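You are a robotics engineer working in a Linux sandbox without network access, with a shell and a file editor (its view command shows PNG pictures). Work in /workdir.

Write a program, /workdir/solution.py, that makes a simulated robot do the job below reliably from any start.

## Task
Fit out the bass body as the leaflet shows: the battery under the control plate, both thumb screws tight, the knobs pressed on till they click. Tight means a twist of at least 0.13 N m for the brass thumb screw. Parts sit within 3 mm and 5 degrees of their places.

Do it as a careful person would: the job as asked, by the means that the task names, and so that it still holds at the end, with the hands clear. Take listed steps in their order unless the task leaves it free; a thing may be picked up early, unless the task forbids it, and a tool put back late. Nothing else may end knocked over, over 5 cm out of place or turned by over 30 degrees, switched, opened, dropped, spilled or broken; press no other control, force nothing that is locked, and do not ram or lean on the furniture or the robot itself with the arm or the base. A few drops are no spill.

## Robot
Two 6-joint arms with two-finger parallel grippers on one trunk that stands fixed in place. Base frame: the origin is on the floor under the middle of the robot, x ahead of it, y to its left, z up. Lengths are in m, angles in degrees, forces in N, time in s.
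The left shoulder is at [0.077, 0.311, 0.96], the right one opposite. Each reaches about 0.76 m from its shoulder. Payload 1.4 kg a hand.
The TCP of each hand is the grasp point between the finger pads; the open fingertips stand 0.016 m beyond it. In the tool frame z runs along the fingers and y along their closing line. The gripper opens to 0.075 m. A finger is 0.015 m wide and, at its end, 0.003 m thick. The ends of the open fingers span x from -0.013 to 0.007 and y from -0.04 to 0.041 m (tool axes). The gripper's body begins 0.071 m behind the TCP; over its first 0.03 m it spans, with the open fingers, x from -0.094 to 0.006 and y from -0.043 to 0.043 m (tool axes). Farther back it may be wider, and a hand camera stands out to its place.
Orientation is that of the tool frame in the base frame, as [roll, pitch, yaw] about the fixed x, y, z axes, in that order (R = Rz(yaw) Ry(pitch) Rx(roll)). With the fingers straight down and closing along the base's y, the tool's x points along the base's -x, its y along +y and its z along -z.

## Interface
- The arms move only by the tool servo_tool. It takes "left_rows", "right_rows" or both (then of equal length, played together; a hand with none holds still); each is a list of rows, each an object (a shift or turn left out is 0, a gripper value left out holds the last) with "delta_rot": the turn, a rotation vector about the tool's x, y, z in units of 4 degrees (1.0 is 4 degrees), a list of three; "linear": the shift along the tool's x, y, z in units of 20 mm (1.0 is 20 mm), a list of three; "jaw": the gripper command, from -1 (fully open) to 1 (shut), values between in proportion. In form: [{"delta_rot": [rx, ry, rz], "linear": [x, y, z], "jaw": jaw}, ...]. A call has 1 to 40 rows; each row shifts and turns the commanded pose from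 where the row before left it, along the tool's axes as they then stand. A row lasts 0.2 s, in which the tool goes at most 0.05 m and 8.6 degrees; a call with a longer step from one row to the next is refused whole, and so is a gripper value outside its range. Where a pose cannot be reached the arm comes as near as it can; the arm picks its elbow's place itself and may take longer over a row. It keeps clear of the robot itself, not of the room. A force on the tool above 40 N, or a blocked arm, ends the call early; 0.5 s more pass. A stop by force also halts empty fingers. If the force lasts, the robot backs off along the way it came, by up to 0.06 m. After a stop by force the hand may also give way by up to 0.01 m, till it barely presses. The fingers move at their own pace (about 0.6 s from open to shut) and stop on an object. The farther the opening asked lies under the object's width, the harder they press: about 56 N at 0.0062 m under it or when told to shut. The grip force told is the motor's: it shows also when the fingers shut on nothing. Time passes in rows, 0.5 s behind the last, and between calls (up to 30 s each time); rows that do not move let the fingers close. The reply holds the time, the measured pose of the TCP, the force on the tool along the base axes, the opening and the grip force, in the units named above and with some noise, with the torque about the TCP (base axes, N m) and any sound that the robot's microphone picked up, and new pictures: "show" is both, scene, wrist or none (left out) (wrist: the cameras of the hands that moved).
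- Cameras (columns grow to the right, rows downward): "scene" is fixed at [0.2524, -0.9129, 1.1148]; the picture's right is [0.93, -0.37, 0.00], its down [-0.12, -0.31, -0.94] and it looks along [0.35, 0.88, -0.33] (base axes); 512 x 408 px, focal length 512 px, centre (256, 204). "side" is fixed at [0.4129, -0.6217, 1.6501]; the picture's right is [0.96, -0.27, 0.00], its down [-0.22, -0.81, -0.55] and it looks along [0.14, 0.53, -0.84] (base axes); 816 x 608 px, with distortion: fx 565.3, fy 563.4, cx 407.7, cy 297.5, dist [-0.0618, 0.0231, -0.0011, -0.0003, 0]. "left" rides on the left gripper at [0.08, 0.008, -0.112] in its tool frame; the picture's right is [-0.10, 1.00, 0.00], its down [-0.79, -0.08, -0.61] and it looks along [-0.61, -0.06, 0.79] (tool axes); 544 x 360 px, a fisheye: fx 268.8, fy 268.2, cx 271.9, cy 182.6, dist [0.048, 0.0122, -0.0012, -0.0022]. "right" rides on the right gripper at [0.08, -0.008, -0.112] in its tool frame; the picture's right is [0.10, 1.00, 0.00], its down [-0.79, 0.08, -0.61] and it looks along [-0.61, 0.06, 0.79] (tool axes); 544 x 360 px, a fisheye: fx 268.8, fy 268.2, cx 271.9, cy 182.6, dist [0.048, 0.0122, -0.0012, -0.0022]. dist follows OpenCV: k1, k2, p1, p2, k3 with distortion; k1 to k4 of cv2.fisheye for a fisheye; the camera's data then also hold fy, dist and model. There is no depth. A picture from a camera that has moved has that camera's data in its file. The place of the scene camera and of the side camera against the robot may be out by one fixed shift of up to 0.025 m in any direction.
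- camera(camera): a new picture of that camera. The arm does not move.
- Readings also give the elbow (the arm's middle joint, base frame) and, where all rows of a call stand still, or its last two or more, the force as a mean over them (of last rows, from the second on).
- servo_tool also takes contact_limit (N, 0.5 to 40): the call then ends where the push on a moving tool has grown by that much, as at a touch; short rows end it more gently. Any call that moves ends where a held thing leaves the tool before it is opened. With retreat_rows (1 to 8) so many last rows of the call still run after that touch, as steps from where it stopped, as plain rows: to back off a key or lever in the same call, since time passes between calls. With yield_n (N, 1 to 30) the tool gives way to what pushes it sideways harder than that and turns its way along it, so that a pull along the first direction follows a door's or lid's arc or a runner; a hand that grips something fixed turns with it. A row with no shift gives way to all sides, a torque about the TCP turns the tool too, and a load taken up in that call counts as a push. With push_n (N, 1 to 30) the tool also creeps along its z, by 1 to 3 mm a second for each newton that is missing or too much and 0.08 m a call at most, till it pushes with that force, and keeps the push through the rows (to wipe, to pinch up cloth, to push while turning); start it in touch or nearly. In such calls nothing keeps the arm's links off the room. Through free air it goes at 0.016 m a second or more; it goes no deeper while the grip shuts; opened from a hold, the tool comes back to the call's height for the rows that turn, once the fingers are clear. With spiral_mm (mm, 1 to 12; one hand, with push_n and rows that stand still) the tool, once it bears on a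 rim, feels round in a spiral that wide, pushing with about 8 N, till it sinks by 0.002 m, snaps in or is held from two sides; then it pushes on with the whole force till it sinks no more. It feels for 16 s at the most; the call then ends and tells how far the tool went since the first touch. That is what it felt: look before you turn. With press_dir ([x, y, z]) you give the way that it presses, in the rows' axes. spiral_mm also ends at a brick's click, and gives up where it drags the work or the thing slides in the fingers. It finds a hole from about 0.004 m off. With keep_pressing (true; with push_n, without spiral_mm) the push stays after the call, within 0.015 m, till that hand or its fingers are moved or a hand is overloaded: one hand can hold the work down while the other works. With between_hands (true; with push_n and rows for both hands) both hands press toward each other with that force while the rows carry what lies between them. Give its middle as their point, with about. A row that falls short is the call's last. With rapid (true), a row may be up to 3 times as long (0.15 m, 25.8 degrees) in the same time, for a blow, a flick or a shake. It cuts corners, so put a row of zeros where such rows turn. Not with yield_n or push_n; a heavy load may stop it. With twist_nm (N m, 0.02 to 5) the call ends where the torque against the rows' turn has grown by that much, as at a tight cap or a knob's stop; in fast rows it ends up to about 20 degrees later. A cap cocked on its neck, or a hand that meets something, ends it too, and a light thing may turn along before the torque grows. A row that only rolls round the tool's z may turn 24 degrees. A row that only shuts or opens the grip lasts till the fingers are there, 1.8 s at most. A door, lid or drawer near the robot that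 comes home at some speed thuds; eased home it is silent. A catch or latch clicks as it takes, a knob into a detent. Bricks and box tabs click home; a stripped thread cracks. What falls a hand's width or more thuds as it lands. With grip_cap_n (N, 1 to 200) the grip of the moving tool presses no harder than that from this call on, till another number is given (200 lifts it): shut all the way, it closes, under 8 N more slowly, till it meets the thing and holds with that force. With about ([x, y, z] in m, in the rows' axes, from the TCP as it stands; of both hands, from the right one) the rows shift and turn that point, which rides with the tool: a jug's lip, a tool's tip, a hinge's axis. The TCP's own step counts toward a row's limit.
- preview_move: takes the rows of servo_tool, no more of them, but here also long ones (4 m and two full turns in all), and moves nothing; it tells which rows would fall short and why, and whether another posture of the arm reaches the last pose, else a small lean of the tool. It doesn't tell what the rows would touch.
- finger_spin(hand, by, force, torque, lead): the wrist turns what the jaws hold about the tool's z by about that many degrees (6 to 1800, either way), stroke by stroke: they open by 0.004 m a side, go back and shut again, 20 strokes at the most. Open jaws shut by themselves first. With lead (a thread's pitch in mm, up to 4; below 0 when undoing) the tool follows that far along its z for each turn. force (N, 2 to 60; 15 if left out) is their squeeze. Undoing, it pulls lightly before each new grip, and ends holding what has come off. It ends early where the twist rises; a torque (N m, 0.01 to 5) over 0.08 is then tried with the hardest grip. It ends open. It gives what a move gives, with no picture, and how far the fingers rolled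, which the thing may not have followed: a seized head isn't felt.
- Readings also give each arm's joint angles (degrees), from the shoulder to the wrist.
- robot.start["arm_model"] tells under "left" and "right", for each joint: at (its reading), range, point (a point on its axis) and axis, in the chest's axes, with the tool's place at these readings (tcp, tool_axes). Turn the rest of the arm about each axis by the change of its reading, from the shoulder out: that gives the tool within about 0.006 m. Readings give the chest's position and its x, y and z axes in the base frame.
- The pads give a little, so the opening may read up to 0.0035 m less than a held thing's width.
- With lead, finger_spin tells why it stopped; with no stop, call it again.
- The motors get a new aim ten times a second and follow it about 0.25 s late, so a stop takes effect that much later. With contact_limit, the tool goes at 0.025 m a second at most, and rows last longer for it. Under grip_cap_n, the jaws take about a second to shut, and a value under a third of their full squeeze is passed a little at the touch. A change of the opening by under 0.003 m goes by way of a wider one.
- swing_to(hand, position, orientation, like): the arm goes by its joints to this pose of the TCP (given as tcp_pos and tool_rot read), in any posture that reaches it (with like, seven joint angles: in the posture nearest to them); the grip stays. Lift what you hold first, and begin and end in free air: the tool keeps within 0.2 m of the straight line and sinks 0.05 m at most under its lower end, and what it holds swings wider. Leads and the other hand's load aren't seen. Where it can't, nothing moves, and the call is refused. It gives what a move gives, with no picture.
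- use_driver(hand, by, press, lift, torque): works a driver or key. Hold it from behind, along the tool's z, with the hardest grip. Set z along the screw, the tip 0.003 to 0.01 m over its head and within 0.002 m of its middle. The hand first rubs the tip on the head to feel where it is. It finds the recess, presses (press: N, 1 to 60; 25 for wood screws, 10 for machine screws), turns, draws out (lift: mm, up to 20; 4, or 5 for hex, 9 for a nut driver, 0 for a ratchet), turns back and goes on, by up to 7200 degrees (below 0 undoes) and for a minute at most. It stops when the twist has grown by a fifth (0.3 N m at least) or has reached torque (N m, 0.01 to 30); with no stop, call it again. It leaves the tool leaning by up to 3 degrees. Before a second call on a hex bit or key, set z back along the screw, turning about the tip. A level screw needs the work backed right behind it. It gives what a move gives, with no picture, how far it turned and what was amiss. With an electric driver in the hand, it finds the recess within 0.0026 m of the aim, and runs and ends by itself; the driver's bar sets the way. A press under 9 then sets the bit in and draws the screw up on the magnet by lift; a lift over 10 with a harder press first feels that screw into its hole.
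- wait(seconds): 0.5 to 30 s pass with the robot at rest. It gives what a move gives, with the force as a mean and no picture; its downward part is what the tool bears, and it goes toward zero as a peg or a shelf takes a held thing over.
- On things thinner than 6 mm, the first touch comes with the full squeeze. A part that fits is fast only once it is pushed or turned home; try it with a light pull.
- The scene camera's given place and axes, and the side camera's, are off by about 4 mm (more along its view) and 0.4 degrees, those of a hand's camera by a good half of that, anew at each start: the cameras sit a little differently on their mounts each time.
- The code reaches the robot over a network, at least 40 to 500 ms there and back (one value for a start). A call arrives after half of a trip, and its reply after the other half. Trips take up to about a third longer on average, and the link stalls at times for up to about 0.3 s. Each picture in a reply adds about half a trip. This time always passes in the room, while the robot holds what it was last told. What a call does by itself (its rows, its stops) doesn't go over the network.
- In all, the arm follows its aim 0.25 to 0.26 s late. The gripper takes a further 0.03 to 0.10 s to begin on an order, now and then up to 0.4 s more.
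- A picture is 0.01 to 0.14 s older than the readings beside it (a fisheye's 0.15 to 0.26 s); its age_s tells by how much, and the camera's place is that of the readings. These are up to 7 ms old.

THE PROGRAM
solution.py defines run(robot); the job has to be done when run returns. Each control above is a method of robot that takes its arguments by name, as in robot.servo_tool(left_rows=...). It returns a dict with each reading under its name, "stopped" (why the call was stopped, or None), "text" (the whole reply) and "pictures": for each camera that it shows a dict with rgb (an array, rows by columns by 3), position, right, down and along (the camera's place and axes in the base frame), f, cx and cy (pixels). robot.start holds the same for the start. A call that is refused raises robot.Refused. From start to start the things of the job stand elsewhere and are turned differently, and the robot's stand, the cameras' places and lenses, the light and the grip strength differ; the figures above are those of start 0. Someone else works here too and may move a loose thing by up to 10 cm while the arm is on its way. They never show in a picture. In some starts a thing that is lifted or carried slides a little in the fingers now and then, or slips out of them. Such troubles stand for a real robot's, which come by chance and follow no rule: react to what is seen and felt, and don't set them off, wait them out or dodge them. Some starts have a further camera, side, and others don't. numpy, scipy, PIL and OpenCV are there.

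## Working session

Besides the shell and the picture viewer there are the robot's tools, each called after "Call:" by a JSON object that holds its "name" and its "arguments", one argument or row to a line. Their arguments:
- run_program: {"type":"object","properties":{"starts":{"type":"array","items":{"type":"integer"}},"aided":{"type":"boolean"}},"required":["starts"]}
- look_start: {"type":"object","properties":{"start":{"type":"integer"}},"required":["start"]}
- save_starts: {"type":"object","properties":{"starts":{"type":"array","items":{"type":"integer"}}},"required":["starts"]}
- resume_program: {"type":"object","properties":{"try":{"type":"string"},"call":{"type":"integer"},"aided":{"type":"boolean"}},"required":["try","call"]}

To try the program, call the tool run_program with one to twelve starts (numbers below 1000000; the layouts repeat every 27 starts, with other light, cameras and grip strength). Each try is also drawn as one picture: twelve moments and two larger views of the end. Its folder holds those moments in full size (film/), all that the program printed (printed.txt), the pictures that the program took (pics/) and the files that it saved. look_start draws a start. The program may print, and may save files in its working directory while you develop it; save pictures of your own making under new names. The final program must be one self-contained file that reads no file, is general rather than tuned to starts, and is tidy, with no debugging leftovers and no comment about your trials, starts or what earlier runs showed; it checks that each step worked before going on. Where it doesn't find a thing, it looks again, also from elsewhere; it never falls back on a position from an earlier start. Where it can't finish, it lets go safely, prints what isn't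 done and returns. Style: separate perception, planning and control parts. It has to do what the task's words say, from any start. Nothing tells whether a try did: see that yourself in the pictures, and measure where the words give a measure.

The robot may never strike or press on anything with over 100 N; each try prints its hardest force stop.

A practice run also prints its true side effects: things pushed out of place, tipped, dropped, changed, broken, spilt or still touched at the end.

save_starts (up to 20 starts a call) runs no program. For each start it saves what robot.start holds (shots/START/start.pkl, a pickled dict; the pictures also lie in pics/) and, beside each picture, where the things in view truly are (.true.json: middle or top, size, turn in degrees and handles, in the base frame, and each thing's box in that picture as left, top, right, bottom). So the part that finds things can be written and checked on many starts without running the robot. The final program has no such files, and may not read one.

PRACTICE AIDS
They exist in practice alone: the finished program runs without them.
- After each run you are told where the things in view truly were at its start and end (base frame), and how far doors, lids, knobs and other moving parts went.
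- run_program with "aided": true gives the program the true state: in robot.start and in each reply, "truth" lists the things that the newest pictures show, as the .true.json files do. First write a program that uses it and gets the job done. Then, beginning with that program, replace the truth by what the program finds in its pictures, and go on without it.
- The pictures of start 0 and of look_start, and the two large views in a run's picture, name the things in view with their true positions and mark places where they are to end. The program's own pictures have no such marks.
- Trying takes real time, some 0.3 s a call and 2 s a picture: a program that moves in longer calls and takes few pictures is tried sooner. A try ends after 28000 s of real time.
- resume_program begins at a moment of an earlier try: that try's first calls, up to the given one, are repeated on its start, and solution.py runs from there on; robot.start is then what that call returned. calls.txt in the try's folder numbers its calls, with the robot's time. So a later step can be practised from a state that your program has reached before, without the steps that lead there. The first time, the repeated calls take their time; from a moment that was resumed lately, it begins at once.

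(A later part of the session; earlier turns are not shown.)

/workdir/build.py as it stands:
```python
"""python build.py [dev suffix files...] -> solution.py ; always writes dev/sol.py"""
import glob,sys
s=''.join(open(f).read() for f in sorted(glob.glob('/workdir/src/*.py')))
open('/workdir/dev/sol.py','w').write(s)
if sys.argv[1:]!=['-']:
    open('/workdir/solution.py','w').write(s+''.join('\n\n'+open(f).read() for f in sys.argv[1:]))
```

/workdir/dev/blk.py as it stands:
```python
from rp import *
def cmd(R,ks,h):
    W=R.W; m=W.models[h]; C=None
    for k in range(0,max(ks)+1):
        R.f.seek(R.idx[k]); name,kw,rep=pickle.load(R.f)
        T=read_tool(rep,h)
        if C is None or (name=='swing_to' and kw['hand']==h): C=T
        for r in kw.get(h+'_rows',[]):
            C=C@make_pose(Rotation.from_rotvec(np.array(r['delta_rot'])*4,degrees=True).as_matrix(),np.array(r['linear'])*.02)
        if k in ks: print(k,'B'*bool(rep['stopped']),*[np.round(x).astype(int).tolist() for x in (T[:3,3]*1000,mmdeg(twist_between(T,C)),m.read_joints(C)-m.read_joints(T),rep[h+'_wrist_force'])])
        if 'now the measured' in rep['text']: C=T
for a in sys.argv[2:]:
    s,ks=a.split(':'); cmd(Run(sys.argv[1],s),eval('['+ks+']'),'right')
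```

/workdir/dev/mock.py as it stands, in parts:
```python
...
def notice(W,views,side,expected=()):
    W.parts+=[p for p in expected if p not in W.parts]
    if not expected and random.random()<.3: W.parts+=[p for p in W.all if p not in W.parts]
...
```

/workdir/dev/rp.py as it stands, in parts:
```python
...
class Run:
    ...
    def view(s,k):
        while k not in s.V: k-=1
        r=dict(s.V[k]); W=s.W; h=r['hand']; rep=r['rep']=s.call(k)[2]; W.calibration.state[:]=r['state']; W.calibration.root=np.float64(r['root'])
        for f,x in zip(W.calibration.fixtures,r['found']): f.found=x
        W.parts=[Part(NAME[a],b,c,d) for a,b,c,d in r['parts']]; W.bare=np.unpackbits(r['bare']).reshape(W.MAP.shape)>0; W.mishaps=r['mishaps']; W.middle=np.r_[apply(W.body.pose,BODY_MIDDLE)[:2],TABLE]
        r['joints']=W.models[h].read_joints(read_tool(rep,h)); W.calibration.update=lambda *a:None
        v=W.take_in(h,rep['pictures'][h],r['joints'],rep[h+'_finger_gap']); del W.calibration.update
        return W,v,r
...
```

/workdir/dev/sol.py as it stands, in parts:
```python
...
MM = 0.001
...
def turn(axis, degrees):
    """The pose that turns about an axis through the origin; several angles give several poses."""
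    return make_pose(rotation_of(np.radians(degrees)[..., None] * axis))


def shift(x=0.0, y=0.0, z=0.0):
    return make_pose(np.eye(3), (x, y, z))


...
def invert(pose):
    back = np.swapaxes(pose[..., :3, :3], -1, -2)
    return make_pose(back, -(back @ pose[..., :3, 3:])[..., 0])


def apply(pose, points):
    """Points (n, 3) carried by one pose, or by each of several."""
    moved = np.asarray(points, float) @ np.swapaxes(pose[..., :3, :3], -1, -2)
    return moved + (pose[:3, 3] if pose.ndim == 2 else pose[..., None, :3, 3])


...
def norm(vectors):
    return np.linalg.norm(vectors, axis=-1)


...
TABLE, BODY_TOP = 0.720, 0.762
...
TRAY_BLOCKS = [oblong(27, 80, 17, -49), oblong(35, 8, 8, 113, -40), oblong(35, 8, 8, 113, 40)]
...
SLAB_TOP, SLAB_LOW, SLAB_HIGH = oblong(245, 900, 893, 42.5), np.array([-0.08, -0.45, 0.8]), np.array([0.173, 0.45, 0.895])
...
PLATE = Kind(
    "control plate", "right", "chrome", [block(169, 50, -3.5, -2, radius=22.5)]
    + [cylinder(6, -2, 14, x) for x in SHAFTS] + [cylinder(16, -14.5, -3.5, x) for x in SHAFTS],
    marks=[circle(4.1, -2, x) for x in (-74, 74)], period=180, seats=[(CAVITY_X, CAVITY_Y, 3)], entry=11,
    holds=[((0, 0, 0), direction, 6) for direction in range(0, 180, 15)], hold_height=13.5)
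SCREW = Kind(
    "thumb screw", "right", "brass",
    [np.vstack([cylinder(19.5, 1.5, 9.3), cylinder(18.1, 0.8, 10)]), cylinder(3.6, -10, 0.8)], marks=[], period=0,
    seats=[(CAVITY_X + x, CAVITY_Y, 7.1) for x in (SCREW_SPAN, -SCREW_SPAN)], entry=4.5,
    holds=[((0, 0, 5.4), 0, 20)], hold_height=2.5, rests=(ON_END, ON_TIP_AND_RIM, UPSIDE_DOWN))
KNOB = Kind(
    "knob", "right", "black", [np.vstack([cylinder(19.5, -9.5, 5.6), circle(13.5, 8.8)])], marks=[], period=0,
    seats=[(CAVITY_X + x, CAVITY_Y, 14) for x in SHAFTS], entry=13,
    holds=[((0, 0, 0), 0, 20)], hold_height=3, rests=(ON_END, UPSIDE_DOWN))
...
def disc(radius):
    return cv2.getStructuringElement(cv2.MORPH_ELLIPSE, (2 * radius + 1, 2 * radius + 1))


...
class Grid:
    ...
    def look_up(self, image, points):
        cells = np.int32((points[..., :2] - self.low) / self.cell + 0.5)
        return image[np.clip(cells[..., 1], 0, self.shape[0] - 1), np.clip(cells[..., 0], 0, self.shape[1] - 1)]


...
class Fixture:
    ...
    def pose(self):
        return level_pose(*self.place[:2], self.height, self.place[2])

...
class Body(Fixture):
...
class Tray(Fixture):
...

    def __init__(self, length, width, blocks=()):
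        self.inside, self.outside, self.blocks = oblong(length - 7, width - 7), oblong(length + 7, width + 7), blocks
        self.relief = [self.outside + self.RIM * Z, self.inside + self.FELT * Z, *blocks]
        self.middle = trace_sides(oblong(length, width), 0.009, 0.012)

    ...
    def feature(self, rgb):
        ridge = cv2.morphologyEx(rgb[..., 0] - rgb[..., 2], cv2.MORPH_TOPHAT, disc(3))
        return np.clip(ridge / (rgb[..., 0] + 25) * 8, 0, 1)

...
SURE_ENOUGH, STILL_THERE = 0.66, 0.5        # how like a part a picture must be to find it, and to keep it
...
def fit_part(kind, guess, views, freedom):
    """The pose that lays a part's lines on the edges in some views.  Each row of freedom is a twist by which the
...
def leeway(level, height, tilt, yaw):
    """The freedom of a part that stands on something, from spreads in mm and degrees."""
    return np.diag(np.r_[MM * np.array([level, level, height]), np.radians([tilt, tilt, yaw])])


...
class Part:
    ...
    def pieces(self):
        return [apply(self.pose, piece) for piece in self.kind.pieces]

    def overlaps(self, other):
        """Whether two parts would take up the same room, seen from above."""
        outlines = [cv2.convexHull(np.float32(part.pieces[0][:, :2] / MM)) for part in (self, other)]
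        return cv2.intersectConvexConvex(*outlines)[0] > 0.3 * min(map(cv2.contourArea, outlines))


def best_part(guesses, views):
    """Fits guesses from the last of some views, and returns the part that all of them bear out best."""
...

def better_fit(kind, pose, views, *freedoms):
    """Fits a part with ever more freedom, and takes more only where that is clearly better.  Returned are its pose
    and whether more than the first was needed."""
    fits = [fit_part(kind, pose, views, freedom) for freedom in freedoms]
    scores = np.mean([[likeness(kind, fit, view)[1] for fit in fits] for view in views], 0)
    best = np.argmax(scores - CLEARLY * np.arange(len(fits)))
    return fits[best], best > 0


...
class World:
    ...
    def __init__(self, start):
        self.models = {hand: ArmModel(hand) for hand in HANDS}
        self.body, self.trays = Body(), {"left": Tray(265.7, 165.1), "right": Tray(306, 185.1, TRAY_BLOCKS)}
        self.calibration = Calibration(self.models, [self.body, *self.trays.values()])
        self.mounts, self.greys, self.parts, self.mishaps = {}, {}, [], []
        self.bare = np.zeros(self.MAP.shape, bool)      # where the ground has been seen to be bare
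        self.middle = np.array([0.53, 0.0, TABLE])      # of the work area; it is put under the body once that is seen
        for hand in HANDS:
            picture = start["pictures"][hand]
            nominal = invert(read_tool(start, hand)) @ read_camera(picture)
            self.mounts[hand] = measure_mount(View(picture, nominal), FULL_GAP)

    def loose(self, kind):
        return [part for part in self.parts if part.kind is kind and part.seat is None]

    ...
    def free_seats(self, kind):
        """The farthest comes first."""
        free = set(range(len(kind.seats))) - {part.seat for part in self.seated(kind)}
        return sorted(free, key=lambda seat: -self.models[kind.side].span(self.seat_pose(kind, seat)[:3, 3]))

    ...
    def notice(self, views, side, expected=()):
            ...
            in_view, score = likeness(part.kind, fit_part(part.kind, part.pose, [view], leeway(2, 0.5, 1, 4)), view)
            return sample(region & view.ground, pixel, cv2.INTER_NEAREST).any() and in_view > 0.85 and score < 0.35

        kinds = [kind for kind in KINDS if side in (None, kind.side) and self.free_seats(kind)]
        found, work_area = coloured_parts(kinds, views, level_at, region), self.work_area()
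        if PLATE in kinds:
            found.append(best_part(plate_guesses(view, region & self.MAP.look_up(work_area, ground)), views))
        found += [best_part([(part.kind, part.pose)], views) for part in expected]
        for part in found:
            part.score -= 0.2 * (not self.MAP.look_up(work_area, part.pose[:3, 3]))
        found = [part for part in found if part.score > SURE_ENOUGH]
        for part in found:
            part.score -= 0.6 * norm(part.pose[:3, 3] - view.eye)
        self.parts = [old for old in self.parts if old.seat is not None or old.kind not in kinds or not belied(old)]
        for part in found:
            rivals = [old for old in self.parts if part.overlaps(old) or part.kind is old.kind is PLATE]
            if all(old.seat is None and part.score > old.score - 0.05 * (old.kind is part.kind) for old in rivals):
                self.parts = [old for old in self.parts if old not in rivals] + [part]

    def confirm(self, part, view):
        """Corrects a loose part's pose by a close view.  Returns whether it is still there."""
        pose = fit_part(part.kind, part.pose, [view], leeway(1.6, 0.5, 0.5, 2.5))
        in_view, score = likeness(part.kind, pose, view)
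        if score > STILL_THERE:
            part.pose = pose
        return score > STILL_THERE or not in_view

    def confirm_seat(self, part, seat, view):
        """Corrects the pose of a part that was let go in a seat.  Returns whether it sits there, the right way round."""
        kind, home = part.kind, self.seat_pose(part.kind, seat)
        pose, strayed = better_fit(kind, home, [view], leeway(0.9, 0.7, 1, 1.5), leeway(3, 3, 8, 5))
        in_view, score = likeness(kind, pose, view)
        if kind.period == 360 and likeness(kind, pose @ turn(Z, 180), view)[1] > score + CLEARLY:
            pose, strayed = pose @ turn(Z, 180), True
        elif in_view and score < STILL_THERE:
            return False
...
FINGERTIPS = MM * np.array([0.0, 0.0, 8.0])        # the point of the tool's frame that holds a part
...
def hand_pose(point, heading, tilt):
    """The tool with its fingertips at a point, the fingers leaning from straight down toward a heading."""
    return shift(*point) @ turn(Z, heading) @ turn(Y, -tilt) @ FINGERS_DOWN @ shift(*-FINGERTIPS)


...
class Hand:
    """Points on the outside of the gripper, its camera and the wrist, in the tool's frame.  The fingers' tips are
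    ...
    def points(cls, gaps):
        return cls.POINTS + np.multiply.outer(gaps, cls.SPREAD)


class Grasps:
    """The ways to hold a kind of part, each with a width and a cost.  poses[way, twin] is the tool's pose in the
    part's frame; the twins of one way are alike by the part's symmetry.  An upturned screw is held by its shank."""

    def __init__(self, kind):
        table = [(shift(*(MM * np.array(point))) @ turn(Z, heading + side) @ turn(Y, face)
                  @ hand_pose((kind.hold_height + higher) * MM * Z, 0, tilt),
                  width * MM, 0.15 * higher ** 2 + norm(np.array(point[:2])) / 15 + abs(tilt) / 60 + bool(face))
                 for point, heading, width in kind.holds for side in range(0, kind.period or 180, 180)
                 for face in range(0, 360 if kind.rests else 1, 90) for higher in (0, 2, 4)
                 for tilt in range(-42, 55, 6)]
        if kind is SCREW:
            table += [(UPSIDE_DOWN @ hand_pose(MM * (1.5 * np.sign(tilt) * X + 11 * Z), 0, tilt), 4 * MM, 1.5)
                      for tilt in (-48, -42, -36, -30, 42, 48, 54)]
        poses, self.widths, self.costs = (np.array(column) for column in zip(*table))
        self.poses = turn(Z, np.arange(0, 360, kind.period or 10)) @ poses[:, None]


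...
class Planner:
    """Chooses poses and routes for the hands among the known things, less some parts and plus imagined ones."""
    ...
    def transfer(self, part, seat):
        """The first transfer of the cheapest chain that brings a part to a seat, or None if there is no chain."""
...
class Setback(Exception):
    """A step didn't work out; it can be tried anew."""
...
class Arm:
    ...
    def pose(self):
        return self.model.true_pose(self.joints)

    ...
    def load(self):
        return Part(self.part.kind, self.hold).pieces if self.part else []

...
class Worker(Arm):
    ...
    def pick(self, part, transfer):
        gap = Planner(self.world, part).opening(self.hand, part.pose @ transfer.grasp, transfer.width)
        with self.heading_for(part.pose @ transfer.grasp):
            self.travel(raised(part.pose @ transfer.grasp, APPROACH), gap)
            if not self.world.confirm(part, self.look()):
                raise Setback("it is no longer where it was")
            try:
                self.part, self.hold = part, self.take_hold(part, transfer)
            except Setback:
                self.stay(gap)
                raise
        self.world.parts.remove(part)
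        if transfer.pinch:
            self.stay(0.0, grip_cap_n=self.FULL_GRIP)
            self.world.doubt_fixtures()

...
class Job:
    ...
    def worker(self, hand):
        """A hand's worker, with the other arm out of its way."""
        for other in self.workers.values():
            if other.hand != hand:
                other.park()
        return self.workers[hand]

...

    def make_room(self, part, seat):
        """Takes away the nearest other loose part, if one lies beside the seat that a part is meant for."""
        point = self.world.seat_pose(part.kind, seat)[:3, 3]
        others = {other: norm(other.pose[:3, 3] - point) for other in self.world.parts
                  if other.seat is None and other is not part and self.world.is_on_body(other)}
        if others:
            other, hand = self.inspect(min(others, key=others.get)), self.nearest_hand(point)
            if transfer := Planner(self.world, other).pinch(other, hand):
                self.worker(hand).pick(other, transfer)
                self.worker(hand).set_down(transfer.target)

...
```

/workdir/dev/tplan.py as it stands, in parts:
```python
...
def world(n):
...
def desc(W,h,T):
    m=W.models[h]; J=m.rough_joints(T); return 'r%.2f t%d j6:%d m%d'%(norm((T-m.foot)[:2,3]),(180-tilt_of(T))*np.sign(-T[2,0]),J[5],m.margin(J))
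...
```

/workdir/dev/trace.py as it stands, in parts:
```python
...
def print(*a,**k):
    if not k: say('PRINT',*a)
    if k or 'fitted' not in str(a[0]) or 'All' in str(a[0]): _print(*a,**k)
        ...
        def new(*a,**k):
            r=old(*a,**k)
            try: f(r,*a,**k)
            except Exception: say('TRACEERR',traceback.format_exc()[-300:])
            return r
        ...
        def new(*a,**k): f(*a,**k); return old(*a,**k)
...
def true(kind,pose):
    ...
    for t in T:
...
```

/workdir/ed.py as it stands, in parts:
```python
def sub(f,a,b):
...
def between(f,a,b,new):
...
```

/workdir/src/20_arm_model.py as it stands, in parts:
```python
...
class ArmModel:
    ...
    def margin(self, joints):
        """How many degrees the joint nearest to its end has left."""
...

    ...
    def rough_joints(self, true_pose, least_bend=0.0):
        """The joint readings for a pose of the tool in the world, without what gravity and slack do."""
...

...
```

```bash
cd /workdir; N=900000 W=170 ./tt 021 116 '.' | grep -A32 "inspect battery" | head -60; cat dev/x3.py; cat src/60_control.py
```

```text
949 == inspect battery(522,-452,728 y23 t0 s1.16)
953 look r 0/0 0/0 0/0 | 
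955 look r 10/11 0/2 0/16 | 
955 fit battery 1.18/1.00 [-0.1 -0. 0.2 -0.1 0.2 0. ] 0.95/1.00 [-1. -1.1 1.8 1.5 3.2 0.6] TRUE [0.2 -0.6 -1.2] yaw+0 tilt0 z0.728
955 found battery(521,-452,729 y23 t0 s0.93) TRUE [0.2 -0.6 -1.2] yaw+0 tilt0 z0.728
955 PICK battery r seat None w48 r0.49 t6 j6:44 m23 > r0.32 t6 j6:81 m36 [0. 0. 7.] [362. -204. 728.5]
957 look r 0/0 0/0 0/0 | 
957 confirm True [1.0, 1.22] [-0.8 -1.4 -0.1 0.1 -0. 0.1] TRUE [1. 0.8 -1.1] yaw+0 tilt0 z0.728
961 descend [0.8 0.4 -0.2] trim [0.5 -1.2 -3.9]
964 lift True 13.4 gap 47.1>47.1
964 gripped 47.1 51.9
969 descend [0.8 0.5 7.9] trim [0.3 0.1 -3.3]
970 push [1. 0.6 14.5] [-2.2, -2.0, 14.5] gap47.1
973 PICK battery r seat 0 w48 r0.32 t18 j6:-96 m21 > r0.46 t18 j6:-63 m49 [0. 0. 9.] [466.6 -85.4 736.8]
976 look r 81/82 37/62 27/70 | 
976 confirm True [1.0, 0.59] [-0.3 -2.3 -0.1 0.1 -0. -0.1] TRUE [-1.9 5. 5.6] yaw+4 tilt34 z0.734
980 descend [1.4 0.2 0.3] trim [0.4 1. -1.7]
983 lift True 20.4 gap 47.5>47.5
983 gripped 47.5 53.1
985 look r 77/81 58/80 59/107 | 
985 hold [0.1 2.5 1.4 0.3 -0. -0. ] TRUE [0.7 2.7 4.3] yaw+3 tilt34 z0.793
994 descend [0.7 0.4 -0.6] trim [0.1 0.8 -1.6]
995 push [0.5 -0.3 2.4] [-0.9, -0.8, 1.1] gap47.5
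996 PECK [0. 0.] 0.9 True [0.7 -1.4]
997 press 4 [0.2 -1.3 0.2] [0.1, 0.0, 4.7]
1001 look r 96/97 14/43 13/48 | 96/97 13/43 13/48 | 96/97 14/43 13/48 | 95/97 26/95 14/48 | 95/97 14/43 38/135 | 
1001 seatfit battery 1.01/0.43 [0.7 -0.4 -0.3 -0.1 -0.7 2.3] 1.10/0.43 [0.8 0.5 -1. -2.1 3.5 7.8] TRUE [0.4 -1.9 2.5] yaw+0 tilt17 z0.739
1001 PRINT battery: fitted
1001 == inspect plate(649,-300,741 y89 t1 s0.76)
1004 look r 0/0 0/0 0/0 | 0/0 0/0 0/0 | 0/0 0/0 0/0 | 0/0 34/109 0/0 | 0/0 0/0 51/121 | 
1006 look r 34/46 72/95 40/100 | 
1006 found plate(644,-304,743 y89 t1 s0.69) TRUE [2.4 0.3 -1.9] yaw+0 tilt0 z0.742
1006 PICK plate r seat 0 w6 r0.58 t29 j6:-1 m20 > r0.46 t30 j6:-65 m52 [-0. 0. 13.5] [466.7 -85.3 765. ]
class Done(Exception): pass
_ins=Worker.insert
TEST={16:SADDLE,8:SADDLE,0:SADDLE,3:SADDLE,35:THUMB_REST,15:THUMB_REST}.get(START,SCREW)
def xins(self,transfer):
    part,kind,expected=self.part,self.part.kind,self.hold
    if kind is not TEST: return _ins(self,transfer)
    in_seat=invert(self.world.seat_pose(kind,transfer.seat))@transfer.target; clear=(kind.entry+3.5)*MM; hover=clear+.016
    self.travel(raised(transfer.target@invert(self.hold),hover)); t0=time.time()
    for n in range(36):
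        if time.time()-REC.t0>1350: break
        var=(0,2.5,1.5,4)[n%4]; offset=apply(turn(Z,137.5*(n//4)+START*50),X)*2*MM
        try:
            if n<2 or n%8==0: expected=self.sight_hold(expected)
            home=self.world.seat_pose(kind,transfer.seat)@in_seat@invert(self.hold); goal=shift(*offset)@home
            at=lambda:mmdeg(twist_between(home,self.pose))[:3]
            self.descend(raised(goal,clear),hover-clear,.9*MM,above=3*MM,rounds=1); L=[at()]
            if var: self.move(raised(goal,(kind.entry-6)*MM),speed=.016); self.bear_down(goal,var)
            else: self.move(raised(goal,-7*MM),speed=.016)
            L.append(at())
            if L[1][2]<1.2: L=L[:2]
            else:
                for d in (9,13,17,21) if var else (9,12,16):
                    if var: self.bear_down(goal,var,circle(d)[::2])
                    else: self.play(self.model.joints_for(nudge(goal,self.trim+np.pad(circle(d,-7)[::2],((0,0),(0,3))))))
                    L.append(at())
                    if L[-1][2]<L[1][2]-3: break
            say('RUB',json.dumps([var,n//4,round(self.model.bearing(goal[:3,3])),np.round(L,1).tolist()]))
            self.move(raised(goal,hover+4*MM))
        except Setback as s: print(s); self.move(raised(self.pose,.025))
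    raise Done
Worker.insert=xins
def xrun(j):
    W=j.world
    try:
        j.survey('right'); j.survey('left')
        if START%27==4:
            origin=W.body.pose
            for _ in range(2):
                say('SLID',j.slide_body(apply(W.body.pose,pull_needed(W)*X)),W.body.place*(1000,1000,1))
                say('SLID',j.slide_body(origin[:3,3]),W.body.place*(1000,1000,1))
            return
        if TEST is SCREW: j.fit_all(BATTERY); j.fit_all(PLATE)
        j.fit_all(TEST)
    except Done: pass
Job.run=xrun


# ======================================================================================================
# Control: moving an arm
# ======================================================================================================

STANDSTILL = np.zeros((1, 3))       # a path that leads nowhere


class Setback(Exception):
    """A step didn't work out; it can be tried anew."""


def eased(count):
    """Shares of a way, one for each row, that start and end gently."""
    return 0.5 - 0.5 * np.cos(np.pi * np.arange(1, count + 1) / count)[:, None]


def rows_between(first, second):
    """The rows that take the commanded pose from one pose to another."""
    distance, degrees = gap_between(first, second)
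    shares = np.linspace(0, 1, 2 + int(max(distance / 0.048, degrees / 8.3)))
    poses = nudge(first, shares[:, None] * twist_between(first, second))
    return [{"linear": (step[:3, 3] / 0.02).tolist(),
             "delta_rot": (Rotation.from_matrix(step[:3, :3]).as_rotvec(degrees=True) / 4).tolist()}
            for step in invert(poses[:-1]) @ poses[1:]]


class Arm:
    """Moves one arm's tool to poses in the world.

    The soft joints come to rest off their aim, so the aim is kept beyond the goal by a twist, the trim."""

    def __init__(self, robot, world, hand):
        self.robot, self.world, self.hand, self.model = robot, world, hand, world.models[hand]
        self.joints, self.travelled, self.clicked = np.zeros(6), np.zeros(6), False
        self.part = self.hold = None        # the part between the fingers, and its pose in the tool's frame
        self.note(robot.start)
        self.take_aim()

    @property
    def pose(self):
        return self.model.true_pose(self.joints)

    @property
    def gap(self):
        return self.reply[f"{self.hand}_finger_gap"]

    @property
    def load(self):
        return Part(self.part.kind, self.hold).pieces if self.part else []

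    def note(self, reply):
        joints = self.model.read_joints(read_tool(reply, self.hand))
        self.travelled = self.travelled + np.abs(joints - self.joints)
        self.reply, self.joints = reply, joints
        self.clicked |= "snap" in str(reply.get("heard"))

    def take_aim(self):
        """Makes the commanded pose, which the robot doesn't report, the present one."""
        self.aim, self.trim = self.joints, np.zeros(6)
        if "commanded pose is now the measured one" not in self.reply["text"]:
            with contextlib.suppress(self.robot.Refused):
                self.note(self.robot.swing_to(hand=self.hand, position=self.reply[f"{self.hand}_tcp_pos"],
                                              orientation=self.reply[f"{self.hand}_tool_rot"]))

    def play(self, aims, gap=None, gap_row=0, **options):
        """Commands these joint readings, one to a row, and from one of the rows on a gap between the fingers."""
        poses = self.model.read_pose(np.vstack([self.aim, aims]))
        rows = [row for pair in zip(poses, poses[1:]) for row in rows_between(*pair)]
        if gap is not None:
            rows[gap_row]["jaw"] = float(1 - 2 * min(gap / FULL_GAP, 1))
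        for first in range(0, len(rows), 40):
            self.note(self.robot.servo_tool(**{f"{self.hand}_rows": rows[first:first + 40]}, **options))
            stopped = self.reply["stopped"]
            if stopped or "out of reach" in self.reply["text"]:
                self.take_aim()
                self.world.doubt_fixtures()
                raise Setback(stopped or "the arm fell short of a pose")
        self.aim = aims[-1]

    def line(self, start, goal, speed):
        """The aims along a straight line from an aim to a pose."""
        origin = self.model.true_pose(start)
        twist = twist_between(origin, goal)
        count = int(1.5 + max(norm(twist[:3]) / (0.2 * speed), norm(twist[3:]) / 0.07))
        return self.model.joints_for(nudge(origin, eased(count) * twist))

    def swing(self, start, goal):
        """The aims between two aims, with all joints turning evenly."""
        poses = self.model.read_pose(np.linspace(start, goal, 11))
        distance, degrees = 10 * np.max([gap_between(*pair) for pair in zip(poses, poses[1:])], 0)
        return start + eased(int(1.5 + max(distance / 0.028, degrees / 4.8, 18 * np.sqrt(distance)))) * (goal - start)

    def travel(self, goal, gap=None):
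        """Goes up, across over all obstacles, and down to a pose.  The fingers move only once they are up."""
        over_start, over_goal = Planner(self.world).route(self.hand, self.pose, goal, self.load)
        up = self.line(self.aim, over_start, 0.08)
        across = self.swing(up[-1], self.model.joints_for(over_goal))
        self.play(np.vstack([up, across, self.line(across[-1], goal, 0.06)]), gap, len(up))
        self.trim = np.clip(0.7 * twist_between(self.pose, goal), -0.01, 0.01)

    def move(self, goal, speed=0.04):
        """Goes straight to a pose, and returns the twist that is still missing."""
        self.play(self.line(self.aim, nudge(goal, self.trim), speed))
        return twist_between(self.pose, goal)

    def follow(self, poses):
        self.play(self.model.joints_for(shift(*self.trim[:3]) @ poses))

    def press(self, goal, force, path=STANDSTILL):
        """Exerts a force at a pose, and on a path of shifts from it.  Simply aiming beyond what the tool touches would
        push it aslant, since the joints give unequally."""
        poses = nudge(goal, self.trim + np.pad(path, ((0, 0), (0, 3))))
        aims = self.model.pressing(self.model.joints_for(poses), force)
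        self.play(np.vstack([self.aim + eased(5) * (aims[0] - self.aim), aims[1:]]))

    def descend(self, goal, height, aside, above=1.5 * MM, rounds=2):
        """Comes down to a pose from a height over it, and returns the twist that is still missing.  It goes by steps
        and trims the aim after each, since the joints' friction then keeps its sign; and anew if it ends too far
        aside or above."""
        for again in range(rounds):
            if again:
                self.move(raised(goal, height + 6 * MM))
            for share in (0.7, 0.42, 0.2, 0.0):
                missing = self.move(raised(goal, share * height))
                if missing[2] < -8 * MM:
                    break
                if share:
                    self.trim = np.clip(self.trim + 0.7 * missing, -0.015, 0.015)
            missing = twist_between(self.pose, goal)
            if norm(missing[:2]) < aside and abs(missing[2]) < above:
                break
        return missing

    def stay(self, gap=None, **options):
        self.play(np.tile(self.aim, (2, 1)), gap, **options)

    def look(self):
        self.stay(show="wrist")
        self.world.calibration.note_travel(self.hand, self.travelled)
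        self.travelled = np.zeros(6)
        return self.world.take_in(self.hand, self.reply["pictures"][self.hand], self.joints, self.gap, self.load)
```

```bash
cd /workdir; cat > e.py <<'E'
from ed import *
# 1. each tray is looked for on its own side only
sub(35,'''    def __init__(self, length, width, blocks=()):
        self.inside,''','''    def __init__(self, side, length, width, blocks=()):
        self.region = side * self.SEARCH_GRID.xy[..., 1] > 0        # the trays are too alike to be told apart otherwise
        self.inside,''')
sub(35,"return np.clip(ridge / (rgb[..., 0] + 25) * 8, 0, 1)","return np.clip(ridge / (rgb[..., 0] + 25) * 8, 0, 1) * self.region")
sub(45,'''self.body, self.trays = Body(), {"left": Tray(265.7, 165.1), "right": Tray(306, 185.1, TRAY_BLOCKS)}''',
'''self.body, self.trays = Body(), {"left": Tray(1, 265.7, 165.1), "right": Tray(-1, 306, 185.1, TRAY_BLOCKS)}''')
# 3. leaning parts
sub(40,'''def better_fit(''','''def leaning_part(part, views):
    """Fits anew a part that may have come to lean in any direction."""
    frames = shift(*part.pieces[0].mean(0)) @ turn(Z, np.arange(0, 360, 60))
    guesses = frames @ turn(Y, 20) @ invert(frames) @ part.pose
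    return best_part([(part.kind, fit_part(part.kind, guess, views, leeway(3, 2, 7, 4))) for guess in guesses], views)


def better_fit(''')
between(45,'''        for part in found:
            rivals =''','''    def confirm(self''','''        for part in found:
            self.admit(part)

    def admit(self, part):
        """Notes a part that has been seen, unless a likelier one is known in its place."""
        rivals = [old for old in self.parts if part.overlaps(old) or part.kind is old.kind is PLATE]
        if all(old.seat is None and part.score > old.score - 0.05 * (old.kind is part.kind) for old in rivals):
            self.parts = [old for old in self.parts if old not in rivals] + [part]

    def examine(self, part, views, side):
        """Finds a loose part anew in some close views, and returns it as it is found there; or None."""
        kind, point = part.kind, part.pose[:3, 3]

        def successor():
            return next((new for new in self.loose(kind) if norm(new.pose[:3, 3] - point) < kind.radius + 0.01), None)

        self.parts.remove(part)
        for first in range(len(views)):
            self.notice(views[first:] + views[:first], side, [part])
        if views and kind is not PLATE:
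            if found := successor():
                found.pose, _ = better_fit(kind, found.pose, views, leeway(1, 0.5, 0.5, 2), leeway(2, 3, 9, 3))
            elif (found := leaning_part(part, views)).score > SURE_ENOUGH:
                self.admit(found)
        return successor()

''')
between(70,'''        self.world.parts.remove(part)
        side =''','''    def make_room''','''        found = self.world.examine(part, views, kind.side if worker.hand == kind.side and point[2] < BODY_TOP else None)
        if not found:
            self.world.mishaps.append(worker.pose)
            raise Setback("it isn't where it was seen")
        return found

''')
# 2. tip grasps
between(50,'''    part's frame; the twins of one way''','''        if kind is SCREW:''','''    part's frame; the twins of one way are alike by the part's symmetry.  Leaning far back, the hand may also keep
    its distance and hold with the corners of its pads.  An upturned screw is held by its shank."""
    LEANS = [(tilt, 0) for tilt in range(-42, 55, 6)] + [(tilt, 6) for tilt in (-39, -36, -33)]

    def __init__(self, kind):
        table = [(shift(*(MM * np.array(point))) @ turn(Z, heading + side) @ turn(Y, face)
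                  @ hand_pose(MM * np.array([-back, 0, kind.hold_height + higher]), 0, tilt),
                  width * MM, 0.15 * higher ** 2 + np.hypot(*point[:2]) / 15 + abs(tilt) / 60 + bool(face) + back)
                 for point, heading, width in kind.holds for side in range(0, kind.period or 180, 180)
                 for face in range(0, 360 if kind.rests else 1, 90) for higher in (0, 2, 4)
                 for tilt, back in self.LEANS]
''')
E
python e.py; python build.py -; cat ed.py; cat dev/tplan.py; cat plan.sh; python - <<'E'
import json,glob
for n in range(27):
    T={}
    for f in glob.glob(f'/workdir/shots/{n}/**/*.true.json',recursive=True)+glob.glob(f'/workdir/shots/{n}/*.true.json'):
        d=json.load(open(f))
        for t in (d if isinstance(d,list) else d.get('things',d)):
            if 'tray' in t['name'] or 'body' in t['name']: T[t['name']]=(round(t['centre'][1],2),round(t.get('yaw',0)))
    print(n,list(T.values()),end='; ')
E
```

```text
def sub(f,a,b):
    import glob; f=glob.glob('/workdir/src/%s*'%f)[0] if isinstance(f,int) else f
    s=open(f).read(); assert s.count(a)==1,(f,a,s.count(a)); open(f,'w').write(s.replace(a,b))
def between(f,a,b,new):
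    "replaces from marker a up to (not including) marker b (None = end)"
    import glob; f=glob.glob('/workdir/src/%s*'%f)[0] if isinstance(f,int) else f
    s=open(f).read(); i=s.index(a); j=s.index(b,i+1) if b else len(s); open(f,'w').write(s[:i]+new+s[j:])
from fing import *; import sys,time; sys.path.insert(0,'..'); from tr import truth
cv2.setNumThreads(1)
NAME={'saddle':SADDLE,'cream':CREAM_PICKUP,'long':LONG_PICKUP,'rest':THUMB_REST,'battery':BATTERY,'plate':PLATE,'screw':SCREW,'knob':KNOB}
def world(n):
    W=World(pickle.load(open(f'../shots/{n}/start.pkl','rb'))); T=truth(n); b=[t for t in T if 'body' in t['name']][0]
    B=level_pose(*b['centre'],b['yaw'])@shift(*-BODY_MIDDLE); W.body.place[:]=*B[:2,3],b['yaw']; W.body.found=True; W.middle=np.r_[b['centre'][:2],TABLE]
    for h,o in (('left',(-.054,.282)),('right',(-.053,-.299))): W.trays[h].place[:2]=np.add(b['centre'][:2],o); W.trays[h].found=True
    W.bare=(W.MAP.mask([W.middle+TABLE_TOP*.93])>0)&~(W.MAP.mask([apply(t.pose,t.outside) for t in W.trays.values()])>0)
    for t in T:
        for k in NAME:
            if k in t['name']: W.parts.append(Part(NAME[k],level_pose(*t['centre'],t['yaw'])@turn(Y,t['tilt'] if k=='screw' else 0)))
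    return W
def desc(W,h,T):
    m=W.models[h]; J=m.rough_joints(T); return 'r%.2f t%d j6:%d m%d'%(norm((T-m.foot)[:2,3]),(180-tilt_of(T))*np.sign(-T[2,0]),J[5],m.margin(J))
if __name__=='__main__':
  for n in eval(sys.argv[1]):
    W=world(n); t0=time.time(); out=[]; W.body.place[:2]+=pull_needed(W)*W.body.pose[:2,0]
    for kind in KINDS:
        while W.loose(kind):
            s=[]; seat=next_seat(W,kind); part=sorted(W.loose(kind),key=lambda p:-norm((p.pose-W.models[kind.side].foot)[:2,3]))[W.free_seats(kind).index(seat)]
            for k in range(5):
                P=Planner(W,part); tr=P.transfer(part,seat)
                if not tr:
                    can=np.isfinite(P.grasp_costs(kind,part.pose,PICK_SPARE).min()); d=(part.pose-W.models[kind.side].foot)[:3,3]*(1,1,0)
                    s.append('NOSEAT' if can else 'NOGRASP r%.3f'%norm(d))
                    if can: break
                    if (dr:=P.drag(part,kind.side)): s.append('drag %s %s'%(desc(W,dr.hand,dr.tool),np.round(dr.way[:2]*1000))); part.pose=shift(*dr.way)@part.pose; continue
                    pl=P.pinch(part,kind.side); s.append('pinch '+(desc(W,pl.hand,part.pose@pl.grasp)+' slope%d g%d > '%(np.degrees((part.pose@pl.grasp)[2,1]),pl.width*1000+9)+desc(W,pl.hand,pl.target@pl.grasp) if pl else 'NONE'))
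                    if pl: part.pose=pl.target; continue
                    part.pose=shift(*(unit(d)*.06*np.sign(.4-norm(d))))@part.pose@turn(Z,40); continue
                s.append('%s %.1f [%s > %s]'%(tr.hand[0],P.cost,desc(W,tr.hand,part.pose@tr.grasp),desc(W,tr.hand,tr.target@tr.grasp)) if len(sys.argv)>2 else '%s%.0f'%(tr.hand[0],P.cost)); part.pose=tr.target
                if tr.seat is not None: break
            part.seat=seat; part.pose=W.seat_pose(kind,part.seat)
            if len(s)>1 or not tr or P.cost>5 or len(sys.argv)>2: out.append([k for k in NAME if NAME[k] is kind][0]+str(seat)+':'+','.join(s))
    print(n,'%.0fs'%(time.time()-t0),(' ' if len(sys.argv)<3 else '\n').join(out),flush=True)
cd /workdir; python build.py - && cd dev && export OMP_NUM_THREADS=1 OPENBLAS_NUM_THREADS=1 && (python tplan.py 'range(0,12)' > /tmp/a.txt 2>&1 & python tplan.py 'range(12,27)' > /tmp/b.txt 2>&1; wait; cat /tmp/a.txt /tmp/b.txt | grep -E "${1:-.}" | head -c 6000)
0 [(0.04, 0)]; 1 [(-0.06, -1)]; 2 [(-0.0, 0)]; 3 [(0.04, -1)]; 4 [(-0.06, 177)]; 5 [(-0.01, -3)]; 6 [(0.06, -1)]; 7 [(-0.06, 0)]; 8 [(-0.01, 0)]; 9 [(-0.06, -3)]; 10 [(-0.01, 0)]; 11 [(-0.01, 0)]; 12 [(0.04, -2)]; 13 [(0.11, 1)]; 14 [(-0.1, 0)]; 15 [(-0.06, 0)]; 16 [(0.0, 0)]; 17 [(0.06, 1)]; 18 [(-0.05, -2)]; 19 [(-0.11, -1)]; 20 [(0.09, -2)]; 21 [(0.05, -1)]; 22 [(-0.07, 0)]; 23 [(-0.07, -1)]; 24 [(0.05, 0)]; 25 [(0.01, 0)]; 26 [(-0.06, 2)]; 
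```

```bash
cd /workdir; python - <<'E'
from ed import *
sub(50,"np.array([-back, 0,","np.array([back, 0,")
E
python build.py -; cd dev; cat > n.py <<'E'
from rp import *
from tplan import desc
import time
R=Run('021',47); W,v,r=R.view(1016); W.mishaps=[]
p=W.loose(KNOB)[0]; print(len(W.loose(KNOB)))
for x,y in ((186,-206),(180,-206),(176,-206),(173,-206),(170,-195),(166,-195)):
    p.pose=shift(x*MM,y*MM,.7295); P=Planner(W,p); t0=time.time(); tr=P.transfer(p,W.free_seats(KNOB)[0])
    print(x,y,tr and (round(P.cost,1),desc(W,tr.hand,p.pose@tr.grasp),np.round(apply(tr.grasp,FINGERTIPS)*1000,1),desc(W,tr.hand,tr.target@tr.grasp),tr.seat),round(time.time()-t0,1))
    for t in (-33,-36,-39,-42):
      s=''
      for up in (0,2,4):
        T=hand_pose(p.pose[:3,3]+MM*np.array([6,0,3+up]),0,t); pts=apply(T,Hand.points(.029))
        dz=(pts[:,2]-W.MAP.look_up(cv2.dilate(P.heights,disc(1)),pts)); ds=np.maximum(SLAB_LOW-pts,pts-SLAB_HIGH).max(-1)
        s+='  up%d z%.1f slab%.1f m%d'%(up,dz.min()*1000,ds.min()*1000,W.models['right'].margin(W.models['right'].rough_joints(T)))
      if x in (176,170): print('   ',t,s)
E
python n.py
```

```text
1
186 -206 (np.float64(5.7), 'r0.16 t-36 j6:15 m45', array([0., 0., 5.]), 'r0.38 t-35 j6:86 m31', 2) 1.5
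180 -206 (np.float64(10.1), 'r0.16 t-36 j6:15 m45', array([6., 0., 5.]), 'r0.37 t-35 j6:97 m20', 2) 1.4
176 -206 None 0.5
    -33   up0 z2.0 slab-5.7 m48  up2 z4.0 slab-3.7 m48  up4 z6.0 slab-3.1 m48
    -36   up0 z-0.5 slab-0.2 m46  up2 z1.5 slab-0.2 m46  up4 z3.5 slab-0.2 m45
    -39   up0 z-6.1 slab8.1 m43  up2 z-4.1 slab8.1 m43  up4 z-2.1 slab8.1 m42
    -42   up0 z-11.7 slab16.3 m40  up2 z-9.7 slab16.3 m40  up4 z-7.7 slab16.3 m39
173 -206 None 0.5
170 -195 None 0.5
    -33   up0 z2.0 slab-9.1 m48  up2 z4.0 slab-7.1 m48  up4 z6.0 slab-5.3 m48
    -36   up0 z-0.5 slab-5.0 m47  up2 z1.5 slab-3.0 m46  up4 z3.5 slab-1.1 m46
    -39   up0 z-6.1 slab2.1 m44  up2 z-4.1 slab2.1 m43  up4 z-2.1 slab2.1 m43
    -42   up0 z-11.7 slab10.3 m41  up2 z-9.7 slab10.3 m40  up4 z-7.7 slab10.3 m40
166 -195 None 0.6
```

```bash
cd /workdir; grep -h -o -i ".\{0,120\}\(itself\|own body\|collid\|would hit\|would touch\).\{0,120\}" runs/*/trace.txt | cut -c1-260 | sort | uniq | head -12; grep -l -i "itself\|own body\|collid\|would hit\|would touch" runs/*/trace.txt runs/*/printed.txt; cat dev/rec.py; cat src/20_arm_model.py
```

```text
import pickle,time,os,json,sys,traceback
np.set_printoptions(suppress=True,precision=1,linewidth=200)
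START=int(os.getcwd().split('start')[-1].split('/')[0].split('_')[0]) if 'start' in os.getcwd() else -1
LIMIT=5800
class Rec:
    def __init__(s,r): s.r=r; s.start=r.start; s.Refused=r.Refused; s.f=open('log.pk','wb'); s.n=0; s.t0=time.time(); s.t=open('trace.txt','w'); s.dump('start',{},r.start)
    def dump(s,name,kw,rep):
        d=dict(rep); d['pictures']={h:dict(p,rgb=cv2.imencode('.png',np.asarray(p['rgb']))[1]) for h,p in (rep.get('pictures') or {}).items() if h in HANDS}
        pickle.dump((name,kw,d),s.f); s.f.flush()
    def __getattr__(s,name):
        def call(**kw):
            if time.time()-s.t0>LIMIT or os.path.exists('/workdir/STOP'): raise RuntimeError('dev time limit')
            rep=getattr(s.r,name)(**kw); s.n+=1; s.dump(name,kw,rep)
            odd={k:v for k,v in rep.items() if v is not None and not any(k.endswith(e) for e in('time','tcp_pos','tool_rot','wrist_force','wrist_torque','finger_gap','grip_force','joint angles','elbow','chest position','chest axes','text','pictures','truth','mean force','z of','heard0','stops so far'))}
            if odd: say('   !',name,odd)
            return rep
        return call
def say(*a): print(REC.n,*a,file=REC.t,flush=True)
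def record(robot):
    global REC; REC=Rec(robot); return REC
def mmdeg(t): return np.r_[t[:3]*1000,np.degrees(t[3:])]


# ======================================================================================================
# The arm's model
# ======================================================================================================

HANDS = ("left", "right")
FULL_GAP = 0.075
FINGERS_DOWN = make_pose(np.diag([-1.0, 1.0, -1.0]))


class ArmModel:
    """One arm's kinematics, with the errors that lie between its readings and the true place of its hand."""

    AXES = np.array([Z, Y, Y, Y, X, Z])
    LINKS = np.array([(20.03, 0, 0), (0, 0, 263.98), (0, 0, 252.2), (0, 0, 74.07), (0, 0, 0), (44, 0, 166.24)]) * MM
    LIMITS = np.array([(-148, 148), (-88, 118), (20, 161), (-74, 101.7), (-88, 88), (-118, 118)])
    STIFFNESS = np.array([80, 80, 80, 10, 10, 10])      # N m for each radian
    MASSES = np.array([0.0, 1.4, 1.0, 0.45, 0.4, 0.7])
    MASS_CENTRES = np.array([(0, 0, 0), (0, 0, 132), (0, 0, 126), (0, 0, 37), (0, 0, 35), (9, 0, 76)]) * MM

    # The errors, six to a row: the twists of the arm's foot and of the hand on the wrist; then for each
    # joint its offset, its give per N m, its play under gravity, and slack that changes as it moves.
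    FOOT, HAND, OFFSET, GIVE, PLAY, SLACK = range(6)
    ERROR_MEAN = np.array([(0, 0, 0, 0, -0.014, 0), (0, 0, 0, 0, 0, 0), (0, 0.9, 0, 1.5, 0, 0),
                           (0, 0, 0, 0.3, 0.4, 0), (0, 0, 0, 0.12, 0.06, 0), (0, 0, 0, 0, 0, 0)])
    ERROR_SPREAD = np.array([(0.008, 0.005, 0.005, 0.009, 0.012, 0), (0.001, 0.001, 0.001, 0.004, 0.004, 0.004),
                             (0.6, 0.8, 0.8, 2.5, 2, 2), (0, 0.08, 0.1, 0.2, 0.2, 0.2),
                             (0, 0, 0, 0.08, 0.08, 0.08), (0.12, 0.04, 0.04, 0.06, 0.06, 0.08)])

    def __init__(self, hand):
        self.foot = shift(0.06, 0.3 if hand == "left" else -0.3, 0.96)
        self.errors = self.ERROR_MEAN.copy()

    def frames(self, joints):
        """From the foot: the pose of each link at its joint, and last that of the tool."""
        pose, frames = np.eye(4), []
        for number, (axis, link) in enumerate(zip(self.AXES, self.LINKS)):
            frames.append(pose @ turn(axis, joints[..., number]))
            pose = frames[-1] @ shift(*link)
        return np.stack(frames + [pose], -3)

    def solve(self, tool, least_bend=0.0):
        """The joint angles for a tool pose from the foot.  It falls short rather than bend the elbow too little."""
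        x, y, z, position = np.moveaxis(tool[..., :3, :], -1, 0)
        wrist = position - self.LINKS[5, 0] * x - self.LINKS[5, 2] * z
        outward = unit(wrist * (1, 1, 0))
        across = np.cross(Z, outward)
        pitch = np.pi - np.arctan2(dot(z, outward), -z[..., 2])
        upper, fore, hand = self.LINKS[1:4, 2]
        out = dot(wrist, outward) - self.LINKS[0, 0] - hand * np.sin(pitch)
        up = wrist[..., 2] - hand * np.cos(pitch)
        cosine = (out ** 2 + up ** 2 - upper ** 2 - fore ** 2) / (2 * upper * fore)
        elbow = np.arccos(np.clip(cosine, -1, np.cos(np.radians(least_bend))))
        shoulder = np.arctan2(out, up) - np.arctan2(fore * np.sin(elbow), upper + fore * np.cos(elbow))
        return np.degrees(np.stack([
            np.arctan2(wrist[..., 1], wrist[..., 0]), shoulder, elbow, pitch - shoulder - elbow,
            -np.arcsin(np.clip(dot(z, across), -1, 1)), np.arctan2(dot(x, across), dot(y, across))], -1))

    def bearing(self, point):
        """The direction from the arm's foot to a point."""
        return np.degrees(np.arctan2(*(point - self.foot[:3, 3])[1::-1]))

    def span(self, points):
        """The level distance from the arm's foot to points."""
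        return norm(points[..., :2] - self.foot[:2, 3])

    def margin(self, joints):
        """How many degrees the joint nearest to its end has left."""
        return np.minimum(joints - self.LIMITS[:, 0], self.LIMITS[:, 1] - joints).min(-1)

    def gravity_torques(self, joints):
        links = self.frames(joints)[..., :6, :3, :]
        axes, origins = (links[..., :3] @ self.AXES[..., None])[..., 0], links[..., 3]
        centres = origins + (links[..., :3] @ self.MASS_CENTRES[..., None])[..., 0]
        beyond = np.triu(np.ones((6, 6))) * self.MASSES
        return dot(axes, np.cross(beyond @ centres - beyond.sum(1)[:, None] * origins, -9.8 * Z))

    def pressing(self, joints, force):
        """The aims at which the joints, held where they are, make the tool exert a force."""
        frames = self.frames(joints)[..., :3, :]
        axes = (frames[..., :6, :, :3] @ self.AXES[..., None])[..., 0]
        torques = dot(axes, np.cross(frames[..., 6:, :, 3] - frames[..., :6, :, 3], force))
        return np.clip(joints + np.degrees(torques / self.STIFFNESS), *self.LIMITS.T)

    def joint_errors(self, joints, errors):
        offset, give, play, slack = np.moveaxis(errors[..., self.OFFSET:, :], -2, 0)
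        load = self.gravity_torques(joints)
        return offset + give * load + play * np.tanh(load / 0.05) + slack

    def read_pose(self, joints):
        """The tool's pose as the robot reckons it."""
        return self.foot @ self.frames(joints)[..., 6, :, :]

    def read_joints(self, read_pose):
        return self.solve(invert(self.foot) @ read_pose)

    def true_pose(self, joints, errors=None):
        """The tool's pose in the world."""
        errors = self.errors if errors is None else errors
        tool = self.frames(joints + self.joint_errors(joints, errors))[..., 6, :, :]
        return nudge(self.foot, errors[..., self.FOOT, :]) @ tool @ nudge(np.eye(4), errors[..., self.HAND, :])

    def rough_joints(self, true_pose, least_bend=0.0):
        """The joint readings for a pose of the tool in the world, without what gravity and slack do."""
        foot, hand = nudge(self.foot, self.errors[self.FOOT]), nudge(np.eye(4), self.errors[self.HAND])
        return self.solve(invert(foot) @ true_pose @ invert(hand), least_bend) - self.errors[self.OFFSET]

    def joints_for(self, true_pose):
        """The joint readings at which the tool has this pose in the world, as far as the joints go."""
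        rough = self.rough_joints(true_pose, self.LIMITS[2, 0] + self.errors[self.OFFSET, 2] + 0.5)
        return np.clip(rough + self.errors[self.OFFSET] - self.joint_errors(rough, self.errors), *self.LIMITS.T)
```

```bash
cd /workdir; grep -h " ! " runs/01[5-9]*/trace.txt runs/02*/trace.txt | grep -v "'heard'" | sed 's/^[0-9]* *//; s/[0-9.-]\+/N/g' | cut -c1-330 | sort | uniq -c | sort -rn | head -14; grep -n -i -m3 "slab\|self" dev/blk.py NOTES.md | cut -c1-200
```

```text
     18 ! servo_tool {'right hand out of reach, approached as far as the arm can': "row N (row N: the arm would meet the robot's body; short by N m and N degrees)"}
     11 ! servo_tool {'the right tool went since the first touch': [N, N, N]}
     10 ! servo_tool {'stopped': 'stopped in row N (right hand): the held thing left the tool; the commanded pose is now the measured one', 'stopped in row N (right hand)': 'the held thing left the tool; the commanded pose is now the measured one'}
      8 ! servo_tool {'the left tool went since the first touch': [N, N, N]}
      7 ! servo_tool {'left hand out of reach, approached as far as the arm can': "row N (row N: the arm would meet the robot's body; short by N m and N degrees)"}
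      6 ! servo_tool {'stopped': 'stopped in row N (left hand): it sank and bears again, or is held from two sides; the commanded pose is now the measured one', 'the left tool went since the first touch': [N, N, N], 'stopped in row N (left hand)': 'it sank and bears again, or is held from two sides; the commanded pose is now the measure
      5 ! servo_tool {'stopped': 'stopped in row N (right hand): the force on the tool passed its limit at N N (the readings are from after the stop); the commanded pose is now the measured one', 'stopped in row N (right hand)': 'the force on the tool passed its limit at N N (the readings are from after the stop); the commanded pose is 
      5 ! servo_tool {'stopped': 'stopped in row N (right hand): the arm was blocked (hand on something outside); the commanded pose is now the measured one', 'stopped in row N (right hand)': 'the arm was blocked (hand on something outside); the commanded pose is now the measured one'}
      4 ! servo_tool {'stopped': 'stopped in row N (left hand): the force on the tool passed its limit at N N (the readings are from after the stop); the commanded pose is now the measured one', 'stopped in row N (left hand)': 'the force on the tool passed its limit at N N (the readings are from after the stop); the commanded pose is no
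      3 ! swing_to {'the right forearm leant on something, up to N N': ''}
      3 ! servo_tool {'stopped': 'stopped in row N (left hand): the held thing left the tool; the commanded pose is now the measured one', 'stopped in row N (left hand)': 'the held thing left the tool; the commanded pose is now the measured one'}
      3 ! servo_tool {'right hand out of reach, approached as far as the arm can': "row N (row N: the arm would meet the robot's body; short by N m and N degrees)", 'the right forearm leant on something, up to N N': ''}
      2 ! servo_tool {'right hand out of reach, approached as far as the arm can': "row N (row N: the arm can't take that pose from this posture; short by N m and N degrees)"}
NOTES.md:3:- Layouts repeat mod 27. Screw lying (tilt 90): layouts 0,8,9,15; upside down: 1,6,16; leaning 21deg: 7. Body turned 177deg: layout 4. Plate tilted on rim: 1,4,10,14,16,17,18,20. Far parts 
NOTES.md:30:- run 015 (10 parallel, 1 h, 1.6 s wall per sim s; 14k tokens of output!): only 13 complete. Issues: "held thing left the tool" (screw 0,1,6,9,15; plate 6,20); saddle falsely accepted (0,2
NOTES.md:37:Rub with pure vertical force 1.5 N, rings 9..21 mm: 47/51 vs old 28/55 -> adopted. Body slide by trim self-locks -> force integrator. Layout 7: screw leans 21 deg on tray rim (seen as upri
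```

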